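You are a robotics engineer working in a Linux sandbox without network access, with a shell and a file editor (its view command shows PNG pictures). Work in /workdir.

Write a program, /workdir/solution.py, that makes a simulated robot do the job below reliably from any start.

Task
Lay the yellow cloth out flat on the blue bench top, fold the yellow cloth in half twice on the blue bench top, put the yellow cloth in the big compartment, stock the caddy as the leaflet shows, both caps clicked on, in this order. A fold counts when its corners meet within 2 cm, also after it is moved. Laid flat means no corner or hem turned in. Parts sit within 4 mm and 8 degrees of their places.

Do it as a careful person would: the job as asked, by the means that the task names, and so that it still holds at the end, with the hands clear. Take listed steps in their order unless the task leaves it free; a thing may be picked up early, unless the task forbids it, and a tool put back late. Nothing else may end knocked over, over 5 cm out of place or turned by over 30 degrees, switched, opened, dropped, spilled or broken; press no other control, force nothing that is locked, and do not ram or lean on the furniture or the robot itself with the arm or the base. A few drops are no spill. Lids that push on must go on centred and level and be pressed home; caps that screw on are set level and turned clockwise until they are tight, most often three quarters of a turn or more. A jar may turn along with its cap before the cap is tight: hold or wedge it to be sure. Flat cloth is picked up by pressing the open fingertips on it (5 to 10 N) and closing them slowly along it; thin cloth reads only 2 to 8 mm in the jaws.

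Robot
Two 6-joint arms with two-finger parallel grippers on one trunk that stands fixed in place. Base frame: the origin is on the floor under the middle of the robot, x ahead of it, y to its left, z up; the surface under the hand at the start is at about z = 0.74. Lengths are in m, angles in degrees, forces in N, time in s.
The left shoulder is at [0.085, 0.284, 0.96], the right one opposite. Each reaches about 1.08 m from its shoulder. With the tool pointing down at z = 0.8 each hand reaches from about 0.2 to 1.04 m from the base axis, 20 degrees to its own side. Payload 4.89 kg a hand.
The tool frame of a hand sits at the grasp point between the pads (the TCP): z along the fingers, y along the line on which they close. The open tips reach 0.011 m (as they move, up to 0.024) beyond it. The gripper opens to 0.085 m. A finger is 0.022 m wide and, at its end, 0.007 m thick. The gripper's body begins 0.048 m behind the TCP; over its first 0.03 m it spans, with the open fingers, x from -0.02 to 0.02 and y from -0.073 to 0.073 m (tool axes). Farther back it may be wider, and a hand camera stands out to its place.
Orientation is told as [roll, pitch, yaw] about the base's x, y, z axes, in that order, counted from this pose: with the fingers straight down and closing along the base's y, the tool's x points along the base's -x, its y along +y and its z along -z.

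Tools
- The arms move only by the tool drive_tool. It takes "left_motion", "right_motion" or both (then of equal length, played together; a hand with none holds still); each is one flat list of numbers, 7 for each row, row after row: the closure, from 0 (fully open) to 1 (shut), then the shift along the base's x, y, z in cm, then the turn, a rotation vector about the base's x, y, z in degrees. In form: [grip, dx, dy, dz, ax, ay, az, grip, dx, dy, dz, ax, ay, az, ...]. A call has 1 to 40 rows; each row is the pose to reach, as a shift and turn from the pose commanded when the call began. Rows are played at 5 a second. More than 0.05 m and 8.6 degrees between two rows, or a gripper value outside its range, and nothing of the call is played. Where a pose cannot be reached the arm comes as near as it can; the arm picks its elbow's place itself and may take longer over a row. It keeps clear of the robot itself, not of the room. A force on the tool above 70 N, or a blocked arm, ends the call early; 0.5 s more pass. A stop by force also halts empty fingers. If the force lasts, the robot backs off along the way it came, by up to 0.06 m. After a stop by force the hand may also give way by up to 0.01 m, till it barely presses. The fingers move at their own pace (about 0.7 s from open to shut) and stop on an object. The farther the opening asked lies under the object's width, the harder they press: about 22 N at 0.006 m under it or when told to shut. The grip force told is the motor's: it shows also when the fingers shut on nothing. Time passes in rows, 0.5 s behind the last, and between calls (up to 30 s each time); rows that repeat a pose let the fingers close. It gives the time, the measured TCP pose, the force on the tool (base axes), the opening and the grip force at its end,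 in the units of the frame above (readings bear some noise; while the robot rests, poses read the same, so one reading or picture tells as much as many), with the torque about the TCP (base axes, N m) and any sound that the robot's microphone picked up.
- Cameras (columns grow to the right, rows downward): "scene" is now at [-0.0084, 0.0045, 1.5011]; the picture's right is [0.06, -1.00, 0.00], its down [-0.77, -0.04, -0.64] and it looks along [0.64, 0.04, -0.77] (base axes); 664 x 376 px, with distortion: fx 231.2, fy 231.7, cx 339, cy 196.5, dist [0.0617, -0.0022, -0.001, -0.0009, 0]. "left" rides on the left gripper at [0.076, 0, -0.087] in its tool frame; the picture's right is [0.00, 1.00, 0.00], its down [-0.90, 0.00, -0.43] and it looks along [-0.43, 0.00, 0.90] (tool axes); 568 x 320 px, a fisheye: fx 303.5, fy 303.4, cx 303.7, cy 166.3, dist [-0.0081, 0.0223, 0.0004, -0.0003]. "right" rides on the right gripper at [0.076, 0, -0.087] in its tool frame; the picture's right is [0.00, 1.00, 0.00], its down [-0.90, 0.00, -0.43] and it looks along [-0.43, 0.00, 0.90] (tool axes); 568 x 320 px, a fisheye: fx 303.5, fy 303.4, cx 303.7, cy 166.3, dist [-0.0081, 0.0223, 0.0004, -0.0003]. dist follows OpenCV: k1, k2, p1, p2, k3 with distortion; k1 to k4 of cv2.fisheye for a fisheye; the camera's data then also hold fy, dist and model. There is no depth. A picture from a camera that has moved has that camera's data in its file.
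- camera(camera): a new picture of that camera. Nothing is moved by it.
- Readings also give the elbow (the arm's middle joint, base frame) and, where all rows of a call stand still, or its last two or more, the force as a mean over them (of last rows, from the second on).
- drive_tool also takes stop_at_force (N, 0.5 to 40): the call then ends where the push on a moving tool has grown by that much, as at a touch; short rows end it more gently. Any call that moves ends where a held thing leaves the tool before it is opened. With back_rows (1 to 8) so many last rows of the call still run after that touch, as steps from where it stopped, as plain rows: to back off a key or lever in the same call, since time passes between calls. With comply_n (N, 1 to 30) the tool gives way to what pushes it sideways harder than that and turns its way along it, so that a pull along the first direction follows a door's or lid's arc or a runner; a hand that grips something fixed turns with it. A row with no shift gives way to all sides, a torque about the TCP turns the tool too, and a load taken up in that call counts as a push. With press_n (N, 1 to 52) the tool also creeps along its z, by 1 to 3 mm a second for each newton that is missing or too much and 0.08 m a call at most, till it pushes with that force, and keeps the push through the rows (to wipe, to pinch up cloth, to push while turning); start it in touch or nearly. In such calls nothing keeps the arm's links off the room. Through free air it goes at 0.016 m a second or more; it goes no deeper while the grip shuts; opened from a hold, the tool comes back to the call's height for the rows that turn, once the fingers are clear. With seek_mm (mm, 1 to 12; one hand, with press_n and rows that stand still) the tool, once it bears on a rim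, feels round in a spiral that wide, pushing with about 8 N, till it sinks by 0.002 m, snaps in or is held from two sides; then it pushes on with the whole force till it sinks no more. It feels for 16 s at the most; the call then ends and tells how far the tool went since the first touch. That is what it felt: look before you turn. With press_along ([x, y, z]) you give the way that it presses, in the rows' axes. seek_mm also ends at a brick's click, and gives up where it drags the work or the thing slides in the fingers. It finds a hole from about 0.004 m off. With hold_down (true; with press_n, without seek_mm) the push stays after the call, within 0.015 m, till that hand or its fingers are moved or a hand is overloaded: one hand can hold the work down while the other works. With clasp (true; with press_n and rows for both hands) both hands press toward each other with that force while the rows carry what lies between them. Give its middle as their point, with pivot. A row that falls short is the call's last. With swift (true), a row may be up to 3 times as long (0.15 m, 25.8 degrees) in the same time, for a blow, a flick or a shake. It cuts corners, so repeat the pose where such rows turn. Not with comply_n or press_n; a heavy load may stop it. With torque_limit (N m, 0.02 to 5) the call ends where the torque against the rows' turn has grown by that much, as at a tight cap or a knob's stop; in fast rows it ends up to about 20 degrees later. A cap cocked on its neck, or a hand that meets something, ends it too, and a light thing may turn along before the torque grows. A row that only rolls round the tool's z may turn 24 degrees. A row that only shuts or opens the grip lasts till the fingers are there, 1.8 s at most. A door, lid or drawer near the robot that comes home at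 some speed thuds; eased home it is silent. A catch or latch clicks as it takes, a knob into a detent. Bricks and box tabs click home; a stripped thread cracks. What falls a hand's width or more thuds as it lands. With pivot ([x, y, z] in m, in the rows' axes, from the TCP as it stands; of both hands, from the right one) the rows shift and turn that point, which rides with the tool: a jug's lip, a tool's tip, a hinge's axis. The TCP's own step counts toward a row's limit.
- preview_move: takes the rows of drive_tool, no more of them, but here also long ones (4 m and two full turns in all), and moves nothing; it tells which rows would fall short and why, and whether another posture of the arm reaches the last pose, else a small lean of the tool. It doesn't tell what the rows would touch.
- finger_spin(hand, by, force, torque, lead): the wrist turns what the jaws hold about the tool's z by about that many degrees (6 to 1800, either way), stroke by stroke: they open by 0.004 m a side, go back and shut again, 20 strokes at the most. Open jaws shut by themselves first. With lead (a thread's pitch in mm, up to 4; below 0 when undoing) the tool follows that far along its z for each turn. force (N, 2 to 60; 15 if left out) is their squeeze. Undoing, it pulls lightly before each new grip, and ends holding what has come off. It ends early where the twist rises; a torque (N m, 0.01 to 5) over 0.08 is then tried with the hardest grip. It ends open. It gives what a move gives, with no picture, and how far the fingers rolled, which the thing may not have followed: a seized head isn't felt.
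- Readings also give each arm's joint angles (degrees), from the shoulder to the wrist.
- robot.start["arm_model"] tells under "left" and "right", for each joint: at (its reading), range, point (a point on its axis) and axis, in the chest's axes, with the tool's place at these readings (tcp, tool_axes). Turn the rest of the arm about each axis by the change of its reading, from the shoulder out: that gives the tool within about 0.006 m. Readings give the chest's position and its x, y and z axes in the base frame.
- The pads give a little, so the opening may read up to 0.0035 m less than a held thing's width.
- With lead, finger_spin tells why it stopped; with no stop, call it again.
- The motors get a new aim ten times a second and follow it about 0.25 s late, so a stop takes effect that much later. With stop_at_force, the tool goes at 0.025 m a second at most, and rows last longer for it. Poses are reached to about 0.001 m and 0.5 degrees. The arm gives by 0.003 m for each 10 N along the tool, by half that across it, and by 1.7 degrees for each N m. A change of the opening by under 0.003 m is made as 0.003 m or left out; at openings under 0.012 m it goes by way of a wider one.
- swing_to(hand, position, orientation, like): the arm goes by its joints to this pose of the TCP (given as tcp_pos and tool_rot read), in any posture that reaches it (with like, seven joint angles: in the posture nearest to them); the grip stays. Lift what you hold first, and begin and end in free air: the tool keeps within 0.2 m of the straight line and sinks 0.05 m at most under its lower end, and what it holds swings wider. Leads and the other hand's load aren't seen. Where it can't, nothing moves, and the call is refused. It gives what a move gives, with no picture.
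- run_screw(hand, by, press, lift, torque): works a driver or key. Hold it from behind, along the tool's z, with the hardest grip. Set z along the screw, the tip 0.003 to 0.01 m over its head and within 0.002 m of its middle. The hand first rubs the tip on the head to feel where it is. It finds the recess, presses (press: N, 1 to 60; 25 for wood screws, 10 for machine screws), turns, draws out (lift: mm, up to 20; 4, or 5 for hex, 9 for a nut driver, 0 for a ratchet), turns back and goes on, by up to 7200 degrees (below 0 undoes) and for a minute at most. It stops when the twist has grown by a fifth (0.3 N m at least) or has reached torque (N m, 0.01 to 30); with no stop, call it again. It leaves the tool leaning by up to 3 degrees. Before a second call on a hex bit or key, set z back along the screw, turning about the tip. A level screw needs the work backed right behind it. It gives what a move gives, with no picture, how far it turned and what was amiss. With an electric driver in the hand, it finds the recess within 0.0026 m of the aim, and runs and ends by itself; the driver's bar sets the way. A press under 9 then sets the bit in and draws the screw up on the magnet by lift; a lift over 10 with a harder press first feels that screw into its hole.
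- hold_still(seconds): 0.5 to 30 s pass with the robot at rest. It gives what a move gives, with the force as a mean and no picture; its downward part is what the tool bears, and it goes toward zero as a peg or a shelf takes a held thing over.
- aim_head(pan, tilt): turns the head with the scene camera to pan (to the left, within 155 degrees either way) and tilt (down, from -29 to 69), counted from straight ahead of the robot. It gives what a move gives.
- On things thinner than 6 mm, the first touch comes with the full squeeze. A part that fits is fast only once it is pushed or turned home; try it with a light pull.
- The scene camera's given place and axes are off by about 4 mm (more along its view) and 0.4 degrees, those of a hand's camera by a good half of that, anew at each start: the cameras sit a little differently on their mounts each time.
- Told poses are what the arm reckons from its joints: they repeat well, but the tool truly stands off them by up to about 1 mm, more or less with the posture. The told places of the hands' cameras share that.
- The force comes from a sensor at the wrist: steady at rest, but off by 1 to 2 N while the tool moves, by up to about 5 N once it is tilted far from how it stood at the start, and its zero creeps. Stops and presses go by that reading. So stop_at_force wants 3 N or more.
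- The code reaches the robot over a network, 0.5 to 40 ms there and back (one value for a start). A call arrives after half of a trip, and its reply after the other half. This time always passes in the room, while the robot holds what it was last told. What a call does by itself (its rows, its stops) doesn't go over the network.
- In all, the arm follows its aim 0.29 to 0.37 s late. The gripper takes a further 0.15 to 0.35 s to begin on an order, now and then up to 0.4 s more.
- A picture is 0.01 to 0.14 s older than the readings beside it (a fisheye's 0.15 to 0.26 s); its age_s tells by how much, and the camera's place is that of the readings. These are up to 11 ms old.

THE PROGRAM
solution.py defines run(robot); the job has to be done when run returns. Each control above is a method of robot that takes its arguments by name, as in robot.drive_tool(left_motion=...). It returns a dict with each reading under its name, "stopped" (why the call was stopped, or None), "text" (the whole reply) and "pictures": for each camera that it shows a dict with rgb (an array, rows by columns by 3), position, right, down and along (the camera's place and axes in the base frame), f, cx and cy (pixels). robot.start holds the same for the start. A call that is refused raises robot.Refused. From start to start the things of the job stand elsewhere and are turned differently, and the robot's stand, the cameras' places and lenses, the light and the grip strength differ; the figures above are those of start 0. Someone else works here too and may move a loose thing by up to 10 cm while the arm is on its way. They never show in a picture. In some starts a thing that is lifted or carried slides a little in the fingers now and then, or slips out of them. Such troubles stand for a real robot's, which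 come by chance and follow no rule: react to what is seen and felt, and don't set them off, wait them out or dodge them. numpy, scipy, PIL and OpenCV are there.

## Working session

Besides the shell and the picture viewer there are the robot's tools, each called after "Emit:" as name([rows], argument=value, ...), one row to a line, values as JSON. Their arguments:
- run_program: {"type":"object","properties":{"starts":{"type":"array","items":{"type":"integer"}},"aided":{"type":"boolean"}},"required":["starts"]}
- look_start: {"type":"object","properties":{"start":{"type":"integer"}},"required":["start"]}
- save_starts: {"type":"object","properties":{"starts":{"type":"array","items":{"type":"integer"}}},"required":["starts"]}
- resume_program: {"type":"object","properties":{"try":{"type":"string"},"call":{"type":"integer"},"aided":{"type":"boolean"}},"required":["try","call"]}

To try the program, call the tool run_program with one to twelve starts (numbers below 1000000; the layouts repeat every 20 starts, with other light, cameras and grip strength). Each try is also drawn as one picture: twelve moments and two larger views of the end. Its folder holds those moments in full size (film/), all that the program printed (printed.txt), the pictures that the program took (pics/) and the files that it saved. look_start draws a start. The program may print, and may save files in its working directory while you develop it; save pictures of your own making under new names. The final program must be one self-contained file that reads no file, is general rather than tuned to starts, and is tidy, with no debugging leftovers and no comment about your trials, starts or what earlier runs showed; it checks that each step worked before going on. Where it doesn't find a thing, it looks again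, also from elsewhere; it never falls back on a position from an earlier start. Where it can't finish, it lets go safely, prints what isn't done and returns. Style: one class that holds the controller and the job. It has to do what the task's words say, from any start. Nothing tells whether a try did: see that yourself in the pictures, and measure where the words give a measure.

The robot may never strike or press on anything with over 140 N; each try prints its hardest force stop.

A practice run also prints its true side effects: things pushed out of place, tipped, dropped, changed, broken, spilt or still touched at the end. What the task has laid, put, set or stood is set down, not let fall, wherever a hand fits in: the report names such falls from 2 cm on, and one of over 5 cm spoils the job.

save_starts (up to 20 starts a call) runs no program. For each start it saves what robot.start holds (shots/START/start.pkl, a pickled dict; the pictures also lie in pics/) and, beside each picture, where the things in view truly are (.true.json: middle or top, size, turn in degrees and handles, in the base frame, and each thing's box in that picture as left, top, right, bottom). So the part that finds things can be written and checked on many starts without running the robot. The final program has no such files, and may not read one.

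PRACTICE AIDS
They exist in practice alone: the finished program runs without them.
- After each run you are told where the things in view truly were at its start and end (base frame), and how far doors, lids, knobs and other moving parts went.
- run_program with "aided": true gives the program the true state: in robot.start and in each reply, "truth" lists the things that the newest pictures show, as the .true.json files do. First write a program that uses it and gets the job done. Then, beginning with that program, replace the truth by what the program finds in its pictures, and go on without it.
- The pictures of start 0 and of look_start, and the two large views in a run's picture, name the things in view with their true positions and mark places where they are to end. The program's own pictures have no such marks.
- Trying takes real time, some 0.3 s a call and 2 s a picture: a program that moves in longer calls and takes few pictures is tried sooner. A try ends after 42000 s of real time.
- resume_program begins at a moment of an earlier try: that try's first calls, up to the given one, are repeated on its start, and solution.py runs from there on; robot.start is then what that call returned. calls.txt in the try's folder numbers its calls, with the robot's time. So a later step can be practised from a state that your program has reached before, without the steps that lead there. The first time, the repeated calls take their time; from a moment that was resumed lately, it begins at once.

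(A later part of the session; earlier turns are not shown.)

```bash
cd /workdir && ls src dev && wc -l src/* && cat build.sh
```

```text
dev:
base.py
cam.py
common.py
cv.py
e1.py
e2.py
e3.py
e4.py
fv.py
jaw.py
mont.py
off.py
pm.py
rs.sh
showc.py
sv.py
tail.py
x1.py
x10.py
x11.py
x12.py
x13.py
x14.py
x15.py
x16.py
x17.py
x18.py
x19.py
x2.py
x20.py
x21.py
x22.py
x23.py
x3.py
x4.py
x5.py
x6.py
x7.py
x8.py
x9.py

src:
00_head.py
10_geom.py
20_clothvis.py
25_caddyvis.py
30_parts.py
40_motion.py
50_cloth.py
60_stock.py
80_job.py
90_main.py
   84 src/00_head.py
  235 src/10_geom.py
  196 src/20_clothvis.py
  104 src/25_caddyvis.py
  161 src/30_parts.py
  138 src/40_motion.py
  427 src/50_cloth.py
  298 src/60_stock.py
   36 src/80_job.py
    4 src/90_main.py
 1683 total
#!/bin/sh
cd /workdir
cat src/*.py > solution.py
[ -n "$1" ] && cat dev/tail.py dev/common.py "$1" >> solution.py
python3 -m py_compile solution.py && echo built $(wc -l < solution.py) lines; date
```

```bash
cd /workdir && cat src/00_head.py src/10_geom.py src/20_clothvis.py
```

```text
"""Lay out, fold and stow the yellow cloth, then stock the cleaning caddy."""
import itertools
import math
from types import SimpleNamespace

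import cv2
import numpy as np
from scipy import ndimage, optimize
from scipy.spatial.transform import Rotation

HANDS = ("left", "right")
SIDE = {"left": 1, "right": -1}
UP = np.array([0.0, 0.0, 1.0])
BENCH_Z = 0.74

# The robot.
ARM_BASE = {"left": np.array([0.06, 0.42, 0.96]), "right": np.array([0.06, -0.42, 0.96])}
ARM_LENGTH, WRIST_ASIDE, WRIST_LINK, TOOL_LENGTH = 0.817, 0.134, 0.1, 0.242
FULL_OPENING = 0.085
TIP = 0.024                                      # shut fingertips beyond the TCP
CAMERA_AT = np.array([-0.076, 0.0, 0.087])       # from the TCP of a hand that points down
CAMERA_TILT = 25.4
CALIBRATION_STANDS = {"left": ((0.18, 0), (0.15, -80), (0.15, 80), (0.32, 0)), "right": ((0.18, 60), (0.32, 0), (0.2, -20))}

# The cloth.
CLOTH, CLOTH_THICK = 0.295, 0.00105
HEM_OPENING, HEM_BITE = 0.042, 0.035             # a pinch at a folded hem, and how much cloth it takes
FOLD_OPENING, FOLD_BITE = 0.026, 0.019           # the same at the outer fold
LAYS = 16                                        # tries at laying it flat

# Ways of laying the held cloth down: how far the fingertips are before their goal, how high, and how they lean back.
LAY_BY_POINTS = ((0.38, 0.32, 0), (0.38, 0.294, 0), (0.282, 0.27, 0), (0.13, 0.122, 0), (0.015, 0.015, 0), (0, 0.009, 0))
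LAY_BY_HEM = ((0.315, 0.295, 0), (0.315, 0.269, 0), (0.257, 0.245, 0), (0.119, 0.111, 0), (0.015, 0.015, 0), (0, 0.005, 0))
LAY_BY_ONE_POINT = ((0.42, 0.43, 0), (0.39, 0.38, 0), (0.18, 0.17, 0), (0, 0.009, 0))
LAY_BACK = ((0.06, 0.085, 0), (0.124, 0.108, 0), (0.186, 0.075, 0), (0.24, 0.014, 0))

# The caddy. Its own axes run from its middle toward the insert, and to the left of that.
CADDY_HALF, CADDY_RIM, CADDY_FLOOR = (0.16, 0.1), 0.773, 0.748
INSERT_AT, INSERT_HALF, INSERT_TOP = (0.0975, 0.0), (0.0565, 0.094), 0.77
COMPARTMENT_AT, COMPARTMENT_HALF = (-0.059, 0.0), 0.094
HOLES = {"dust puffer": (0.128, 0.06, 0.01512), "spray bottle": (0.072, 0.06, 0.01714),
         "swab tube": (0.128, 0.0, 0.01212), "key brush": (0.072, 0.0, 0.01212), "gel pot": (0.1, -0.062, 0.02507)}
TRAY_HALF, TRAY_RIM, TRAY_FLOOR = (0.18, 0.045), 0.752, 0.744


# Colours as the logarithms of red over green, blue over green and brightness (the insert has 180): means, spreads.
COLOURS = {
    "red": ((1.25, -0.04, 5.1), (0.35, 0.15, 0.6)), "black": ((0.0, 0.0, 3.75), (0.2, 0.12, 0.35)),
    "blue": ((-0.42, 0.57, 4.9), (0.17, 0.13, 0.7)), "sky": ((-0.42, 0.22, 5.05), (0.25, 0.15, 0.45)),
    "white": ((0.0, -0.01, 5.5), (0.08, 0.08, 0.45)), "purple": ((0.42, 0.66, 4.9), (0.18, 0.2, 0.7)),
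    "orange": ((0.47, -0.86, 5.5), (0.15, 0.25, 0.5)), "green": ((-0.28, -0.21, 4.25), (0.16, 0.16, 0.4)),
    "brown": ((0.13, -0.085, 4.4), (0.06, 0.06, 0.3)), "steel": ((0.0, -0.02, 4.5), (0.12, 0.1, 0.5)),
}


def round_part(profile, rims, bands, mark, grip, squeeze=6, lean=0):
    """A turned part, in mm: (height, radius) pairs, its sharp rims, where its colours end, its most telling spot,
    the height at which it is held with how far the fingers reach past that, and how they squeeze and lean."""
    heights, radii = np.array(profile, float).T / 1000
    return SimpleNamespace(
        heights=heights, radii=radii, height=heights[-1], rims=np.array(rims) / 1000, bands=bands,
        mark=mark / 1000, colour=next(name for top, name in bands if top >= mark),
        grip=grip[0] / 1000, depth=grip[1] / 1000, width=2 * np.interp(grip[0] / 1000, heights, radii),
        squeeze=squeeze / 1000, lean=lean)


# In the leaflet's order.
PARTS = {
    "dust puffer": round_part(
        [(0, 14), (25, 14), (32, 17.7), (40, 21), (50, 22.5), (60, 21), (68, 16.7), (74, 10.5), (77, 5.5), (82, 5), (112, 2)],
        [0], [(77, "red"), (112, "black")], mark=50, grip=(50, 14), squeeze=10, lean=28),
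    "spray bottle": round_part(
        [(0, 16), (70, 16), (75, 14.3), (78, 11.5), (81, 11.5), (81.1, 9), (89, 9), (89.1, 6), (100, 6)],
        [0], [(78, "sky"), (100, "white")], mark=88, grip=(54, 10)),
    "spray cap": round_part([(0, 11), (24, 11)], [0, 24], [(24, "blue")], mark=15, grip=(18, 11)),
    "swab tube": round_part([(0, 11), (70, 11), (70.1, 9.7), (79, 9.7)], [0], [(79, "white")], mark=72, grip=(52, 10)),
    "key brush": round_part(
        [(0, 10.7), (48, 10.7), (49, 10), (60, 10), (76, 13), (81, 11.5), (83, 8)],
        [0], [(48, "green"), (59, "steel"), (83, "brown")], mark=74, grip=(42, 11)),
    "tube cap": round_part([(0, 12), (16, 12)], [0, 16], [(16, "purple")], mark=11, grip=(11, 7)),
    "gel pot": round_part(
        [(0, 24), (30, 24), (30.1, 25), (44, 25)], [0, 30.1, 44], [(30, "steel"), (44, "orange")], mark=40, grip=(36, 7)),
}
CAP_SEATS = {"spray cap": ("spray bottle", 0.081), "tube cap": ("swab tube", 0.071)}


# ---------------------------------------------------------------- geometry

def unit(v):
    v = np.asarray(v, float)
    return v / (np.linalg.norm(v, axis=-1, keepdims=True) + 1e-12)


def dist(a, b):
    return float(np.linalg.norm(np.asarray(a, float) - b))


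def xyz(xy, z):
    return np.array([xy[0], xy[1], z], float)


def heading(v):
    return math.degrees(math.atan2(v[1], v[0]))


def way(degrees):
    return np.array([math.cos(math.radians(degrees)), math.sin(math.radians(degrees))])


def across(v):
    """The plane vector v turned a quarter to the left."""
    return np.array([-v[1], v[0]])


def wrap(degrees, period=360.0):
    return (degrees + period / 2) % period - period / 2


def placed(frame, local):
    """Points given in a frame (x, y, yaw), in the base's axes."""
    local = np.asarray(local, float)
    return frame[:2] + local[..., :1] * way(frame[2]) + local[..., 1:2] * way(frame[2] + 90)


def seen_from(frame, points):
    """Points of the base's plane in a frame's own axes."""
    return (np.asarray(points)[..., :2] - frame[:2]) @ np.array([way(frame[2]), way(frame[2] + 90)]).T


def yawed(degrees):
    return Rotation.from_euler("z", degrees, degrees=True)


def pitched(degrees):
    return Rotation.from_euler("y", degrees, degrees=True)


def yaw_of(rot):
    return wrap(heading(rot.apply([0, 1, 0])) - 90)


def rectangle(half, step=0.004):
    """Points round a rectangle about the origin."""
    corners = np.array([(1, 1), (-1, 1), (-1, -1), (1, -1), (1, 1)]) * half
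    return np.vstack([np.linspace(a, b, round(dist(a, b) / step), endpoint=False) for a, b in zip(corners, corners[1:])])


def bezier(*points, count=16):
    """Points along the smooth curve that these points steer."""
    shares, order = np.linspace(0, 1, count)[:, None], len(points) - 1
    return sum(math.comb(order, k) * shares ** k * (1 - shares) ** (order - k) * point for k, point in enumerate(points))


def at_height(points, z):
    return np.insert(np.asarray(points, float), 2, z, -1)


def leaned(rot, toward, degrees):
    """rot, tipped so that the fingers point by so many degrees toward a direction in the plane."""
    axis = np.cross(-UP, xyz(unit(toward[:2]), 0))
    return Rotation.from_rotvec(axis * degrees, degrees=True) * rot


def closure(opening):
    return float(np.clip(1 - opening / FULL_OPENING, 0, 1))


def tip_reach(opening):
    """How far the fingertips reach beyond the TCP; they swing on an arc as they open."""
    return 0.0245 - 0.057 + math.sqrt(0.057 ** 2 - (opening / 2 - 0.0055) ** 2)


def hand_boxes(opening):
    """Boxes (low corner, high corner) that cover a hand that points down, from its TCP."""
    half, tip = opening / 2, -tip_reach(opening)
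    boxes = [(0.011, half + 0.008, 0.0, 0.005), (0.011, half + 0.016, 0.005, 0.035), (0.02, half + 0.028, 0.035, 0.048),
             (0.02, min(half + 0.045, 0.073), 0.048, 0.062), (0.02, 0.073, 0.062, 0.098), (0.045, 0.073, 0.098, 0.13),
             (0.05, 0.05, 0.13, 0.33)]
    camera = (-0.105, -0.03, 0.061), (-0.04, 0.03, 0.125)
    return np.array([((-x, -y, tip + low), (x, y, tip + high)) for x, y, low, high in boxes] + [camera])


def hand_points(pos, rot, opening, count=2):
    shares = np.array(list(itertools.product(np.linspace(0, 1, count), repeat=3)))
    return pos + rot.apply(np.vstack([low + shares * (high - low) for low, high in hand_boxes(opening)]))


def hand_clearance(points, pos, rot, opening):
    """How far a hand keeps from some points."""
    local, boxes = rot.inv().apply(points - pos)[:, None], hand_boxes(opening)
    return float(np.linalg.norm(np.maximum(np.maximum(boxes[:, 0] - local, local - boxes[:, 1]), 0), axis=-1).min())


def arm_heading(hand, wrist):
    """The direction of the plane in which the arm stands when its wrist is at this place."""
    wrist = wrist - ARM_BASE[hand]
    aside = math.asin(WRIST_ASIDE / max(np.hypot(*wrist[:2]), WRIST_ASIDE))
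    return heading(wrist) + SIDE[hand] * math.degrees(aside)


def arm_slack(hand, pos, rot):
    """How far the arm is from being stretched out, or from meeting the body, with the tool at this pose."""
    fingers = rot.apply(-UP)
    wrist = pos - TOOL_LENGTH * fingers
    normal = xyz(way(arm_heading(hand, wrist) + 90), 0)
    joint = wrist + SIDE[hand] * WRIST_ASIDE * normal - WRIST_LINK * unit(np.cross(fingers, normal))
    return min(ARM_LENGTH - dist(joint, ARM_BASE[hand]), dist(wrist[:2], ARM_BASE[hand][:2]) - 0.29 + 0.22 * (pos[2] - 0.78))


def within_reach(hand, pos, rot, toward=None, slack=0.015):
    """rot, leaned away from the arm's base (or toward a direction) or back as little as the reach needs."""
    if toward is None:
        toward = pos - ARM_BASE[hand] if dist(pos[:2], ARM_BASE[hand][:2]) > 0.55 else way(180)
    best = -np.inf, rot
    for degrees in range(0, 60, 2):
        turn = leaned(rot, toward, degrees)
        best = max(best, (arm_slack(hand, pos, turn), turn), key=lambda choice: choice[0])
        if best[0] >= slack:
            break
    return best[1]


def tips_at(hand, tip, rot):
    """The pose that has the shut fingertips at a place, leaning as far as the reach needs."""
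    rot = within_reach(hand, tip + TIP * rot.apply(UP), rot, slack=0.02)
    return tip + TIP * rot.apply(UP), rot


# ---------------------------------------------------------------- cameras

def finger_shadow(view, pos, rot, opening):
    """The pixels that a hand's own fingers hide."""
    shadow = np.zeros(view.rgb.shape[:2], np.uint8)
    half, tip = opening / 2, -tip_reach(opening)
    pieces = ([(0.011, half, half + 0.0075, tip), (0.011, half, half + 0.012, tip + 0.036)],
              [(0.013, half + 0.002, half + 0.022, tip + 0.035), (0.018, half, half + 0.04, tip + 0.06)])
    for side, piece in itertools.product((1, -1), pieces):
        points = [(x, side * y, z) for wide, *ys, z in piece for x in (-wide, wide) for y in ys]
        cv2.fillConvexPoly(shadow, cv2.convexHull(np.int32(project(view, pos + rot.apply(points)).round())), 1)
    return grown(shadow, 2)


def make_view(picture):
    u, _, vt = np.linalg.svd(np.array([picture["right"], picture["down"], picture["along"]], float))
    return SimpleNamespace(
        rgb=np.asarray(picture["rgb"], np.float32), origin=np.array(picture["position"], float),
        axes=u @ vt, focal=np.array([picture["f"], picture.get("fy", picture["f"])], float),
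        centre=np.array([picture["cx"], picture["cy"]], float),
        dist=np.r_[np.array(picture.get("dist", []), float), np.zeros(5)][:5],
        fisheye=picture.get("model") == "fisheye", valid=np.ones(np.shape(picture["rgb"])[:2], np.float32))


def project(view, points):
    x, y, z = np.moveaxis((np.asarray(points, float) - view.origin) @ view.axes.T, -1, 0)
    k = view.dist
    if view.fisheye:
        r = np.hypot(x, y) + 1e-12
        angle = np.arctan2(r, z)
        scale = angle * np.polyval([k[3], k[2], k[1], k[0], 1], angle ** 2) / r
        u, v = x * scale, y * scale
    else:
        x, y = x / np.maximum(z, 1e-3), y / np.maximum(z, 1e-3)
        r2 = np.minimum(x * x + y * y, 9.0)
        scale = np.polyval([k[4], k[1], k[0], 1], r2)
        u = x * scale + 2 * k[2] * x * y + k[3] * (r2 + 2 * x * x)
        v = y * scale + 2 * k[3] * x * y + k[2] * (r2 + 2 * y * y)
    return np.stack([u, v], -1) * view.focal + view.centre


def trimmed(view, trim):
    """The view with its camera shifted and turned a little, in the camera's own axes."""
    return SimpleNamespace(**{**vars(view), "origin": view.origin + trim[:3] @ view.axes,
                              "axes": Rotation.from_rotvec(trim[3:]).as_matrix() @ view.axes})


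def read_picture(image, uv, outside=0.0):
    """The values of a picture, or of a map of its size, at a row or a table of pixels."""
    values = cv2.remap(image, np.float32(uv).reshape(-1, uv.shape[-2], 2), None, cv2.INTER_LINEAR, borderValue=outside)
    return values.reshape(uv.shape[:-1] + image.shape[2:])


def make_grid(centre, half, step):
    """A map of a level plane: rows run along x, columns along y."""
    half = np.broadcast_to(np.asarray(half, float), 2)
    shape = tuple(int(n) for n in np.round(2 * half / step))
    corner = np.asarray(centre[:2], float) - half + step / 2
    return SimpleNamespace(corner=corner, step=step, shape=shape,
                           xy=corner + step * np.moveaxis(np.indices(shape), 0, -1))


def read_map(grid, image, xy, outside=0.0):
    cells = (np.asarray(xy, float) - grid.corner) / grid.step
    values = ndimage.map_coordinates(np.asarray(image, np.float32), cells.reshape(-1, 2).T, order=1, cval=outside)
    return values.reshape(cells.shape[:-1])


def from_above(view, grid, z=BENCH_Z):
    """The picture redrawn on a level plane; black where the camera doesn't see it."""
    return read_picture(view.rgb, project(view, at_height(grid.xy, z)))


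def blobs(mask, least=1):
    """The connected parts of a mask, largest first."""
    labels, count = ndimage.label(mask)
    sizes = np.bincount(labels.ravel(), minlength=count + 1)[1:]
    return [labels == k + 1 for k in np.argsort(-sizes) if sizes[k] >= least]


def disc(radius):
    radius = int(round(radius))
    return cv2.getStructuringElement(cv2.MORPH_ELLIPSE, (2 * radius + 1, 2 * radius + 1))


def grown(mask, radius):
    return cv2.dilate(mask.astype(np.uint8), disc(radius)) > 0


def shrunk(mask, radius):
    return cv2.erode(mask.astype(np.uint8), disc(radius)) > 0


# ---------------------------------------------------------------- seeing the cloth

def yellowness(rgb):
    """Above 0 on yellow, about 0 on grey and below 0 on blue, whatever the brightness."""
    r, g, b = np.moveaxis(rgb, -1, 0)
    return (np.minimum(r, g) - b) / (r + g + b + 30)


def is_bench(rgb):
    r, g, b = np.moveaxis(rgb, -1, 0)
    return ((b - r) / (r + g + b + 30) > 0.055) & (g > r) & (b > 25)


def cloth_mask(rgb, step):
    """The cloth in a picture from above with cells of this size."""
    smooth = cv2.GaussianBlur(rgb, (0, 0), max(0.5, 0.0008 / step))
    yellow = yellowness(smooth)
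    hue = smooth[..., 1] / (smooth[..., 0] + 1)
    parts = [m for m in blobs((yellow > 0.17) & (hue > 0.55), 0.0006 / step ** 2) if np.median(hue[m]) > 0.62]
    if not parts:
        return np.zeros(yellow.shape, bool)
    main = max(parts, key=lambda m: m.sum() * min(np.median(hue[m]) - 0.6, 0.1))
    near = grown(main, max(1, 0.003 / step))
    return ndimage.binary_fill_holes(main | (near & (yellow > 0.09)))


def outline(grid, mask):
    """The mask's outer edge, anticlockwise, with a point every millimetre."""
    found = cv2.findContours(mask.astype(np.uint8), cv2.RETR_EXTERNAL, cv2.CHAIN_APPROX_NONE)[0]
    edge = max(found, key=len)[:, 0, ::-1] * grid.step + grid.corner
    edge = ndimage.gaussian_filter1d(edge, 1.0, axis=0, mode="wrap")
    if np.sum(edge[:, 0] * np.roll(edge[:, 1], -1) - edge[:, 1] * np.roll(edge[:, 0], -1)) < 0:
        edge = edge[::-1]
    edge = np.vstack([edge, edge[:1]])
    run = np.r_[0, np.cumsum(np.linalg.norm(np.diff(edge, axis=0), axis=1))]
    marks = np.arange(0, run[-1], 0.001)
    return np.stack([np.interp(marks, run, edge[:, k]) for k in range(2)], -1)


def fit_line(points):
    """A line through the points: a point on it, its direction (first to last) and the worst miss."""
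    middle = points.mean(0)
    direction = np.linalg.eigh((points - middle).T @ (points - middle))[1][:, 1]
    direction = direction * np.sign(direction @ (points[-1] - points[0]) + 1e-12)
    return middle, direction, float(np.abs((points - middle) @ across(direction)).max())


def crossing(p, u, q, v):
    return p + u * ((q - p) @ across(v)) / (u @ across(v) + 1e-12)


def outline_corners(edge, bare):
    """The pointed places of an outline. bare(points) tells where the cloth is seen to end."""
    count, span = len(edge), 10
    back, forth = unit(np.roll(edge, span, 0) - edge), unit(np.roll(edge, -span, 0) - edge)
    angle = np.degrees(np.arctan2(forth[:, 0] * back[:, 1] - forth[:, 1] * back[:, 0], (back * forth).sum(1))) % 360
    outside = edge + 0.005 * unit((np.roll(edge, -2, 0) - np.roll(edge, 2, 0)) @ [[0, -1], [1, 0]])
    free = bare(outside) > 0.5
    corners = []
    for i in np.flatnonzero((angle < 140) & (angle <= ndimage.minimum_filter1d(angle, 17, mode="wrap"))):
        if free[(i + np.arange(-9, 10)) % count].mean() < 0.75:
            continue
        arms = []
        for side in (1, -1):
            points = edge[(i + side * np.arange(3, min(320, count // 2))) % count]
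            length = 9
            while length + 3 < len(points) and fit_line(points[:length + 3])[2] < 0.001 + 0.012 * length / 1000:
                length += 3
            arms.append((*fit_line(points[:min(length, 24)])[:2], (length + 3) / 1000))
        (p, u, long_u), (q, v, long_v) = arms
        opening = math.degrees(math.atan2(across(u) @ v, u @ v)) % 360
        tip = crossing(p, u, q, v) if 25 < opening < 155 else edge[i]
        blunt = float(np.linalg.norm(edge[(i + np.arange(-6, 7)) % count] - tip, axis=1).min())
        corners.append(SimpleNamespace(
            at=tip if blunt < 0.004 else edge[i], inward=unit(u + v), sides=(u, v), angle=opening, blunt=blunt,
            lengths=(long_u, long_v), height=None))
    return corners


def picture_corners(view, grid):
    """The cloth's mask, where there is none for sure, and its outline's corners, as one picture shows them."""
    mask = cloth_mask(from_above(view, grid), grid.step)
    bare = (read_picture(view.valid, project(view, at_height(grid.xy, BENCH_Z))) > 0.9) & ~mask
    return mask, bare, outline_corners(outline(grid, mask), lambda p: read_map(grid, bare, p)) if mask.any() else []


def sight_lines_meet(first, p, second, q):
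    """Where the lines from two cameras to points of the bench come closest, and how close."""
    u, v = unit(xyz(p, BENCH_Z) - first.origin), unit(xyz(q, BENCH_Z) - second.origin)
    s, t = np.linalg.lstsq(np.stack([u, -v], 1), second.origin - first.origin, rcond=None)[0]
    a, b = first.origin + s * u, second.origin + t * v
    return (a + b) / 2, dist(a, b)


def see_cloth(views, centre):
    """The cloth's footprint and pointed places, with their heights, from two pictures."""
    grid = make_grid(centre, 0.3, 0.001)
    (mask_a, bare_a, corners_a), (mask_b, bare_b, corners_b) = (picture_corners(v, grid) for v in views)
    parts = blobs((mask_a | mask_b) & ~bare_a & ~bare_b, 1500)
    if not parts:
        return None
    pairs = []
    for a, b in itertools.product(corners_a, corners_b):
        point, miss = sight_lines_meet(views[0], a.at, views[1], b.at)
        height = point[2] - BENCH_Z
        if miss < 0.004 and -0.008 < height < 0.06 and a.inward @ b.inward > 0.75:
            pairs.append((miss + 0.05 * abs(height), a, b, point))
    corners, used = [], set()
    for _, a, b, point in sorted(pairs, key=lambda pair: pair[0]):
        if id(a) not in used and id(b) not in used:
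            used |= {id(a), id(b)}
            corners.append(SimpleNamespace(at=point[:2], inward=unit(a.inward + b.inward),
                                           odds=true_corner_odds(a, b, point[2] - BENCH_Z)))
    mask, edge = parts[0], outline(grid, parts[0])
    centre = grid.xy[mask].mean(0)
    for angle in range(0, 360, 30):
        tip = edge[np.argmax(edge @ way(angle))]
        if all(dist(tip, corner.at) > 0.03 for corner in corners):
            near = grid.xy[mask & (np.linalg.norm(grid.xy - tip, axis=-1) < 0.03)]
            corners.append(SimpleNamespace(at=tip, inward=unit(near.mean(0) - tip), odds=0.0))
    return SimpleNamespace(grid=grid, mask=mask, edge=edge, corners=corners, centre=centre, quad=fit_quad(edge),
                           spread=mask.sum() * (grid.step / CLOTH) ** 2)


def true_corner_odds(first, second, height):
    """Near 1 for a pointed place that two pictures show like one of the cloth's own corners, free and flat."""
    angle, blunt = (first.angle + second.angle) / 2, (first.blunt + second.blunt) / 2
    square = math.exp(-((angle - 90) / 22) ** 2 - ((first.angle - second.angle) / 25) ** 2)
    low = 1 / (1 + (max(height - 0.004, 0) / 0.014) ** 2)
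    sharp = 1 / (1 + (max(blunt - 0.002, 0) / 0.0015) ** 2)
    roomy = min(1.0, 0.4 + np.maximum(first.lengths, second.lengths).min() / 0.04)
    return square * low * sharp * roomy


def fit_quad(edge):
    """Four straight sides for an outline: their corners, anticlockwise, and how far the outline strays from them."""
    corners = cv2.boxPoints(cv2.minAreaRect(np.float32(1000 * edge))).astype(float) / 1000
    if across(corners[1] - corners[0]) @ (corners[2] - corners[1]) < 0:
        corners = corners[::-1]
    for _ in range(2):
        lines = []
        for a, b in zip(corners, np.roll(corners, -1, 0)):
            along, inward = seen_from(np.r_[a, heading(b - a)], edge).T
            points = edge[(np.abs(along / dist(a, b) - 0.5) < 0.4) & (np.abs(inward) < 0.03)]
            if len(points) < 0.5 * dist(a, b) / 0.001:
                return None
            lines.append(fit_line(points))
        corners = np.array([crossing(*before[:2], *line[:2]) for before, line in zip(lines[-1:] + lines, lines)])
    return SimpleNamespace(corners=corners, sides=np.linalg.norm(np.roll(corners, -1, 0) - corners, axis=1),
                           wavy=max(line[2] for line in lines),
                           blunt=max(np.linalg.norm(edge - corner, axis=1).min() for corner in corners))


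def corners_from(cloth, facing):
    """The corners of the cloth's outline, anticlockwise, beginning with the side that faces a direction."""
    corners = cloth.quad.corners
    return np.roll(corners, -np.argmax(unit(np.roll(corners, -1, 0) - corners) @ across(facing)), 0)


def is_flat(cloth, retries):
    """Tells if the cloth lies flat, no corner or hem turned in. A tip that stays curled through retries is let pass."""
    quad, leeway = cloth.quad, min(retries, 3)
    return (quad is not None and quad.sides.min() > CLOTH - 0.01 and np.ptp(quad.sides) < 0.011
            and quad.blunt < 0.007 + 0.0016 * leeway and quad.wavy < 0.005 + 0.0008 * leeway)


def has_sides(cloth, short, long):
    """Tells if the cloth's outline is a rectangle of these sides, as nearly as corners that meet leave it."""
    quad = cloth.quad
    if quad is None or quad.wavy > 0.009:
        return False
    excess = np.sort(quad.sides) - [short, short, long, long]
    return -0.03 < excess.min() and excess.max() < 0.016


def is_halved(cloth):
    return has_sides(cloth, CLOTH / 2, CLOTH)


def is_quartered(cloth):
    return has_sides(cloth, CLOTH / 2, CLOTH / 2)


def runs_along(cloth, a, b):
    """The share of the straight line between two places that follows the cloth's outline."""
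    line = np.linspace(a, b, 20)
    return float((np.linalg.norm(line[:, None] - cloth.edge[::3], axis=-1).min(1) < 0.009).mean())


def has_moved(cloth, view, spot):
    """Tells if a picture shows the cloth's outline near a spot elsewhere than it was."""
    grid = make_grid(spot, 0.08, 0.002)
    top, was = from_above(view, grid, BENCH_Z + 0.003), read_map(cloth.grid, cloth.mask, grid.xy) > 0.5
    return bool(shrunk(np.where(was, is_bench(top), yellowness(top) > 0.17), 3).sum() > 25)
```

```bash
cd /workdir && cat src/40_motion.py
```

```text
class CaddyJob:
    """The controller of both arms and the job that they do."""

    def __init__(self, robot):
        self.robot = robot
        self.reading = robot.start
        self.pos, self.rot = {}, {}
        self.grip = {hand: closure(self.gap(hand)) if self.gap(hand) > 0.01 else 1.0 for hand in HANDS}
        for hand in HANDS:
            self.adopt_measured_pose(hand)
        self.clicks = 0
        self.trim = {hand: np.zeros(6) for hand in HANDS}
        self.white = None
        self.caddy = self.tray = None
        self.parts, self.stocked = {}, set()
        self.free_grid = make_grid((0.7, 0.0), (0.55, 0.8), 0.004)
        self.free = np.zeros(self.free_grid.shape, bool)
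        self.zone = self.bench_edge = self.cloth_at = None
        self.laid_toward = np.zeros(2)

    # ------------------------------------------------------------ readings

    def gap(self, hand):
        return self.reading[hand + "_finger_gap"]

    def force(self, hand):
        return np.array(self.reading[hand + "_wrist_force"], float)

    def measured(self, hand):
        return (np.array(self.reading[hand + "_tcp_pos"], float),
                Rotation.from_euler("xyz", self.reading[hand + "_tool_rot"], degrees=True))

    def adopt_measured_pose(self, hand):
        """Take the commanded pose from the readings, allowing for how the arm gives under a push."""
        pos, self.rot[hand] = self.measured(hand)
        force, fingers = self.force(hand), self.rot[hand].apply(-UP)
        give = 0.00015 * (force + fingers * (force @ fingers))
        self.pos[hand] = pos - give if np.linalg.norm(force) > 2.5 else pos

    def look(self, camera):
        view = make_view(self.robot.camera(camera=camera)["pictures"][camera])
        if camera in HANDS:
            view = trimmed(view, self.trim[camera])
            view.valid = np.float32(~finger_shadow(view, *self.measured(camera), self.gap(camera)))
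        if self.zone is None:
            top = cv2.GaussianBlur(from_above(view, self.free_grid), (0, 0), 0.6)
            self.free |= is_bench(top) | grown(cloth_mask(top, self.free_grid.step), 2)
        return view

    # ------------------------------------------------------------ moving

    def drive(self, rows, **options):
        """Play rows of (closure, position, rotation) for one or both hands; tells if all were played."""
        count = max(map(len, rows.values()))
        for first in range(0, count, 40):
            motions = {}
            for hand, poses in rows.items():
                poses = (poses + poses[-1:] * count)[first:min(first + 40, count)]
                motions[hand + "_motion"] = [
                    float(number) for grip, pos, rot in poses
                    for number in (grip, *(100 * (pos - self.pos[hand])),
                                   *(rot * self.rot[hand].inv()).as_rotvec(degrees=True))]
                self.grip[hand], self.pos[hand], self.rot[hand] = poses[-1]
            self.reading = self.robot.drive_tool(**motions, **options)
            self.clicks += any(sound in str(self.reading.get("heard")) for sound in ("snap", "click"))
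            cut_short = bool(self.reading["stopped"])
            for hand in rows:
                pos, rot = self.measured(hand)
                off, turned = dist(pos, self.pos[hand]), math.degrees((rot * self.rot[hand].inv()).magnitude())
                loaded = np.linalg.norm(self.force(hand)) > 2.5
                cut_short |= "press_n" not in options and (off > 0.008 + 0.01 * loaded or turned > 4)
                cut_short |= "approached as far as" in self.reading["text"]
                if cut_short or "press_n" in options or (not loaded and (off > 0.0015 or turned > 0.8)):
                    self.adopt_measured_pose(hand)
            if cut_short:
                for hand in rows:
                    self.adopt_measured_pose(hand)
                return False
        return True

    def rows_through(self, stations, step=0.04):
        """Rows that lead the hands together through stations, each {hand: (position, rotation, closure)}."""
        now = {hand: (self.pos[hand], self.rot[hand], self.grip[hand]) for hand in set().union(*stations)}
        rows = {hand: [] for hand in now}
        for station in stations:
            goal = {hand: tuple(old if new is None else new
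                                for old, new in itertools.zip_longest(now[hand], station.get(hand, ())))
                    for hand in now}
            turn = {hand: (goal[hand][1] * now[hand][1].inv()).as_rotvec(degrees=True) for hand in now}
            count = max(math.ceil(max(dist(goal[hand][0], now[hand][0]) / step, np.linalg.norm(turn[hand]) / 8, 0.5))
                        for hand in now)
            for hand, share in itertools.product(now, np.arange(1, count + 1) / count):
                rows[hand].append((goal[hand][2], now[hand][0] + share * (goal[hand][0] - now[hand][0]),
                                   Rotation.from_rotvec(share * turn[hand], degrees=True) * now[hand][1]))
            now = goal
        return rows

    def follow(self, *stations, step=0.04, **options):
        """Lead the hands through stations; tells if they got to the last one."""
        return self.drive(self.rows_through(stations, step), **options)

    def move(self, hand, pos=None, rot=None, grip=None, **options):
        return self.follow({hand: (pos, rot, grip)}, **options)

    def press(self, hands, force, rows, **options):
        """Push straight down with a force for so many rows."""
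        return self.drive({hand: [(self.grip[hand], self.pos[hand], self.rot[hand])] * rows for hand in hands},
                          press_n=force, press_along=[0, 0, -1], **options)

    def route(self, goals, height):
        """Stations that take the hands up to a safe height, across and down to {hand: (position, rotation, closure)}."""
        stations = [{} for _ in range(4)]
        for hand, (pos, rot, *grip) in goals.items():
            ends = [(xyz(p, max(p[2], height)), r) for p, r in ((self.pos[hand], self.rot[hand]), (pos, rot))]
            yaws = [wrap(yaw_of(r) - arm_heading(hand, p)) + arm_heading(hand, p) for p, r in ends]
            leans = [(yawed(-yaw) * r).as_rotvec() for yaw, (_, r) in zip(yaws, ends)]
            for station, share in zip(stations, np.linspace(0, 1, 4)):
                place, yaw, lean = ((1 - share) * a + share * b for a, b in ((ends[0][0], ends[1][0]), yaws, leans))
                turn = within_reach(hand, place, yawed(yaw) * Rotation.from_rotvec(lean))
                station[hand] = (place, turn, *grip) if share else (place, turn)
        return stations + [goals, goals]

    def draw_back(self, hand, height):
        """Bring a hand a little toward its own shoulder, away from the other one and from the end of its reach."""
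        home = xyz(ARM_BASE[hand][:2] + [0.4, 0.0], max(self.pos[hand][2], height))
        self.move(hand, self.pos[hand] + 0.02 * UP + 0.02 * unit(home - self.pos[hand]))
        self.move(hand, xyz(self.pos[hand], home[2]))
        self.move(hand, self.pos[hand] + min(0.15, dist(home, self.pos[hand])) * unit(home - self.pos[hand]))

    def travel(self, goals, height):
        """Take the hands to their goals over a safe height; where they are held up, draw back and try again."""
        if self.follow(*self.route(goals, height)):
            return True
        for hand in HANDS:
            self.draw_back(hand, height)
        return all(self.follow(*self.route({hand: goal}, height)) for hand, goal in goals.items())
```

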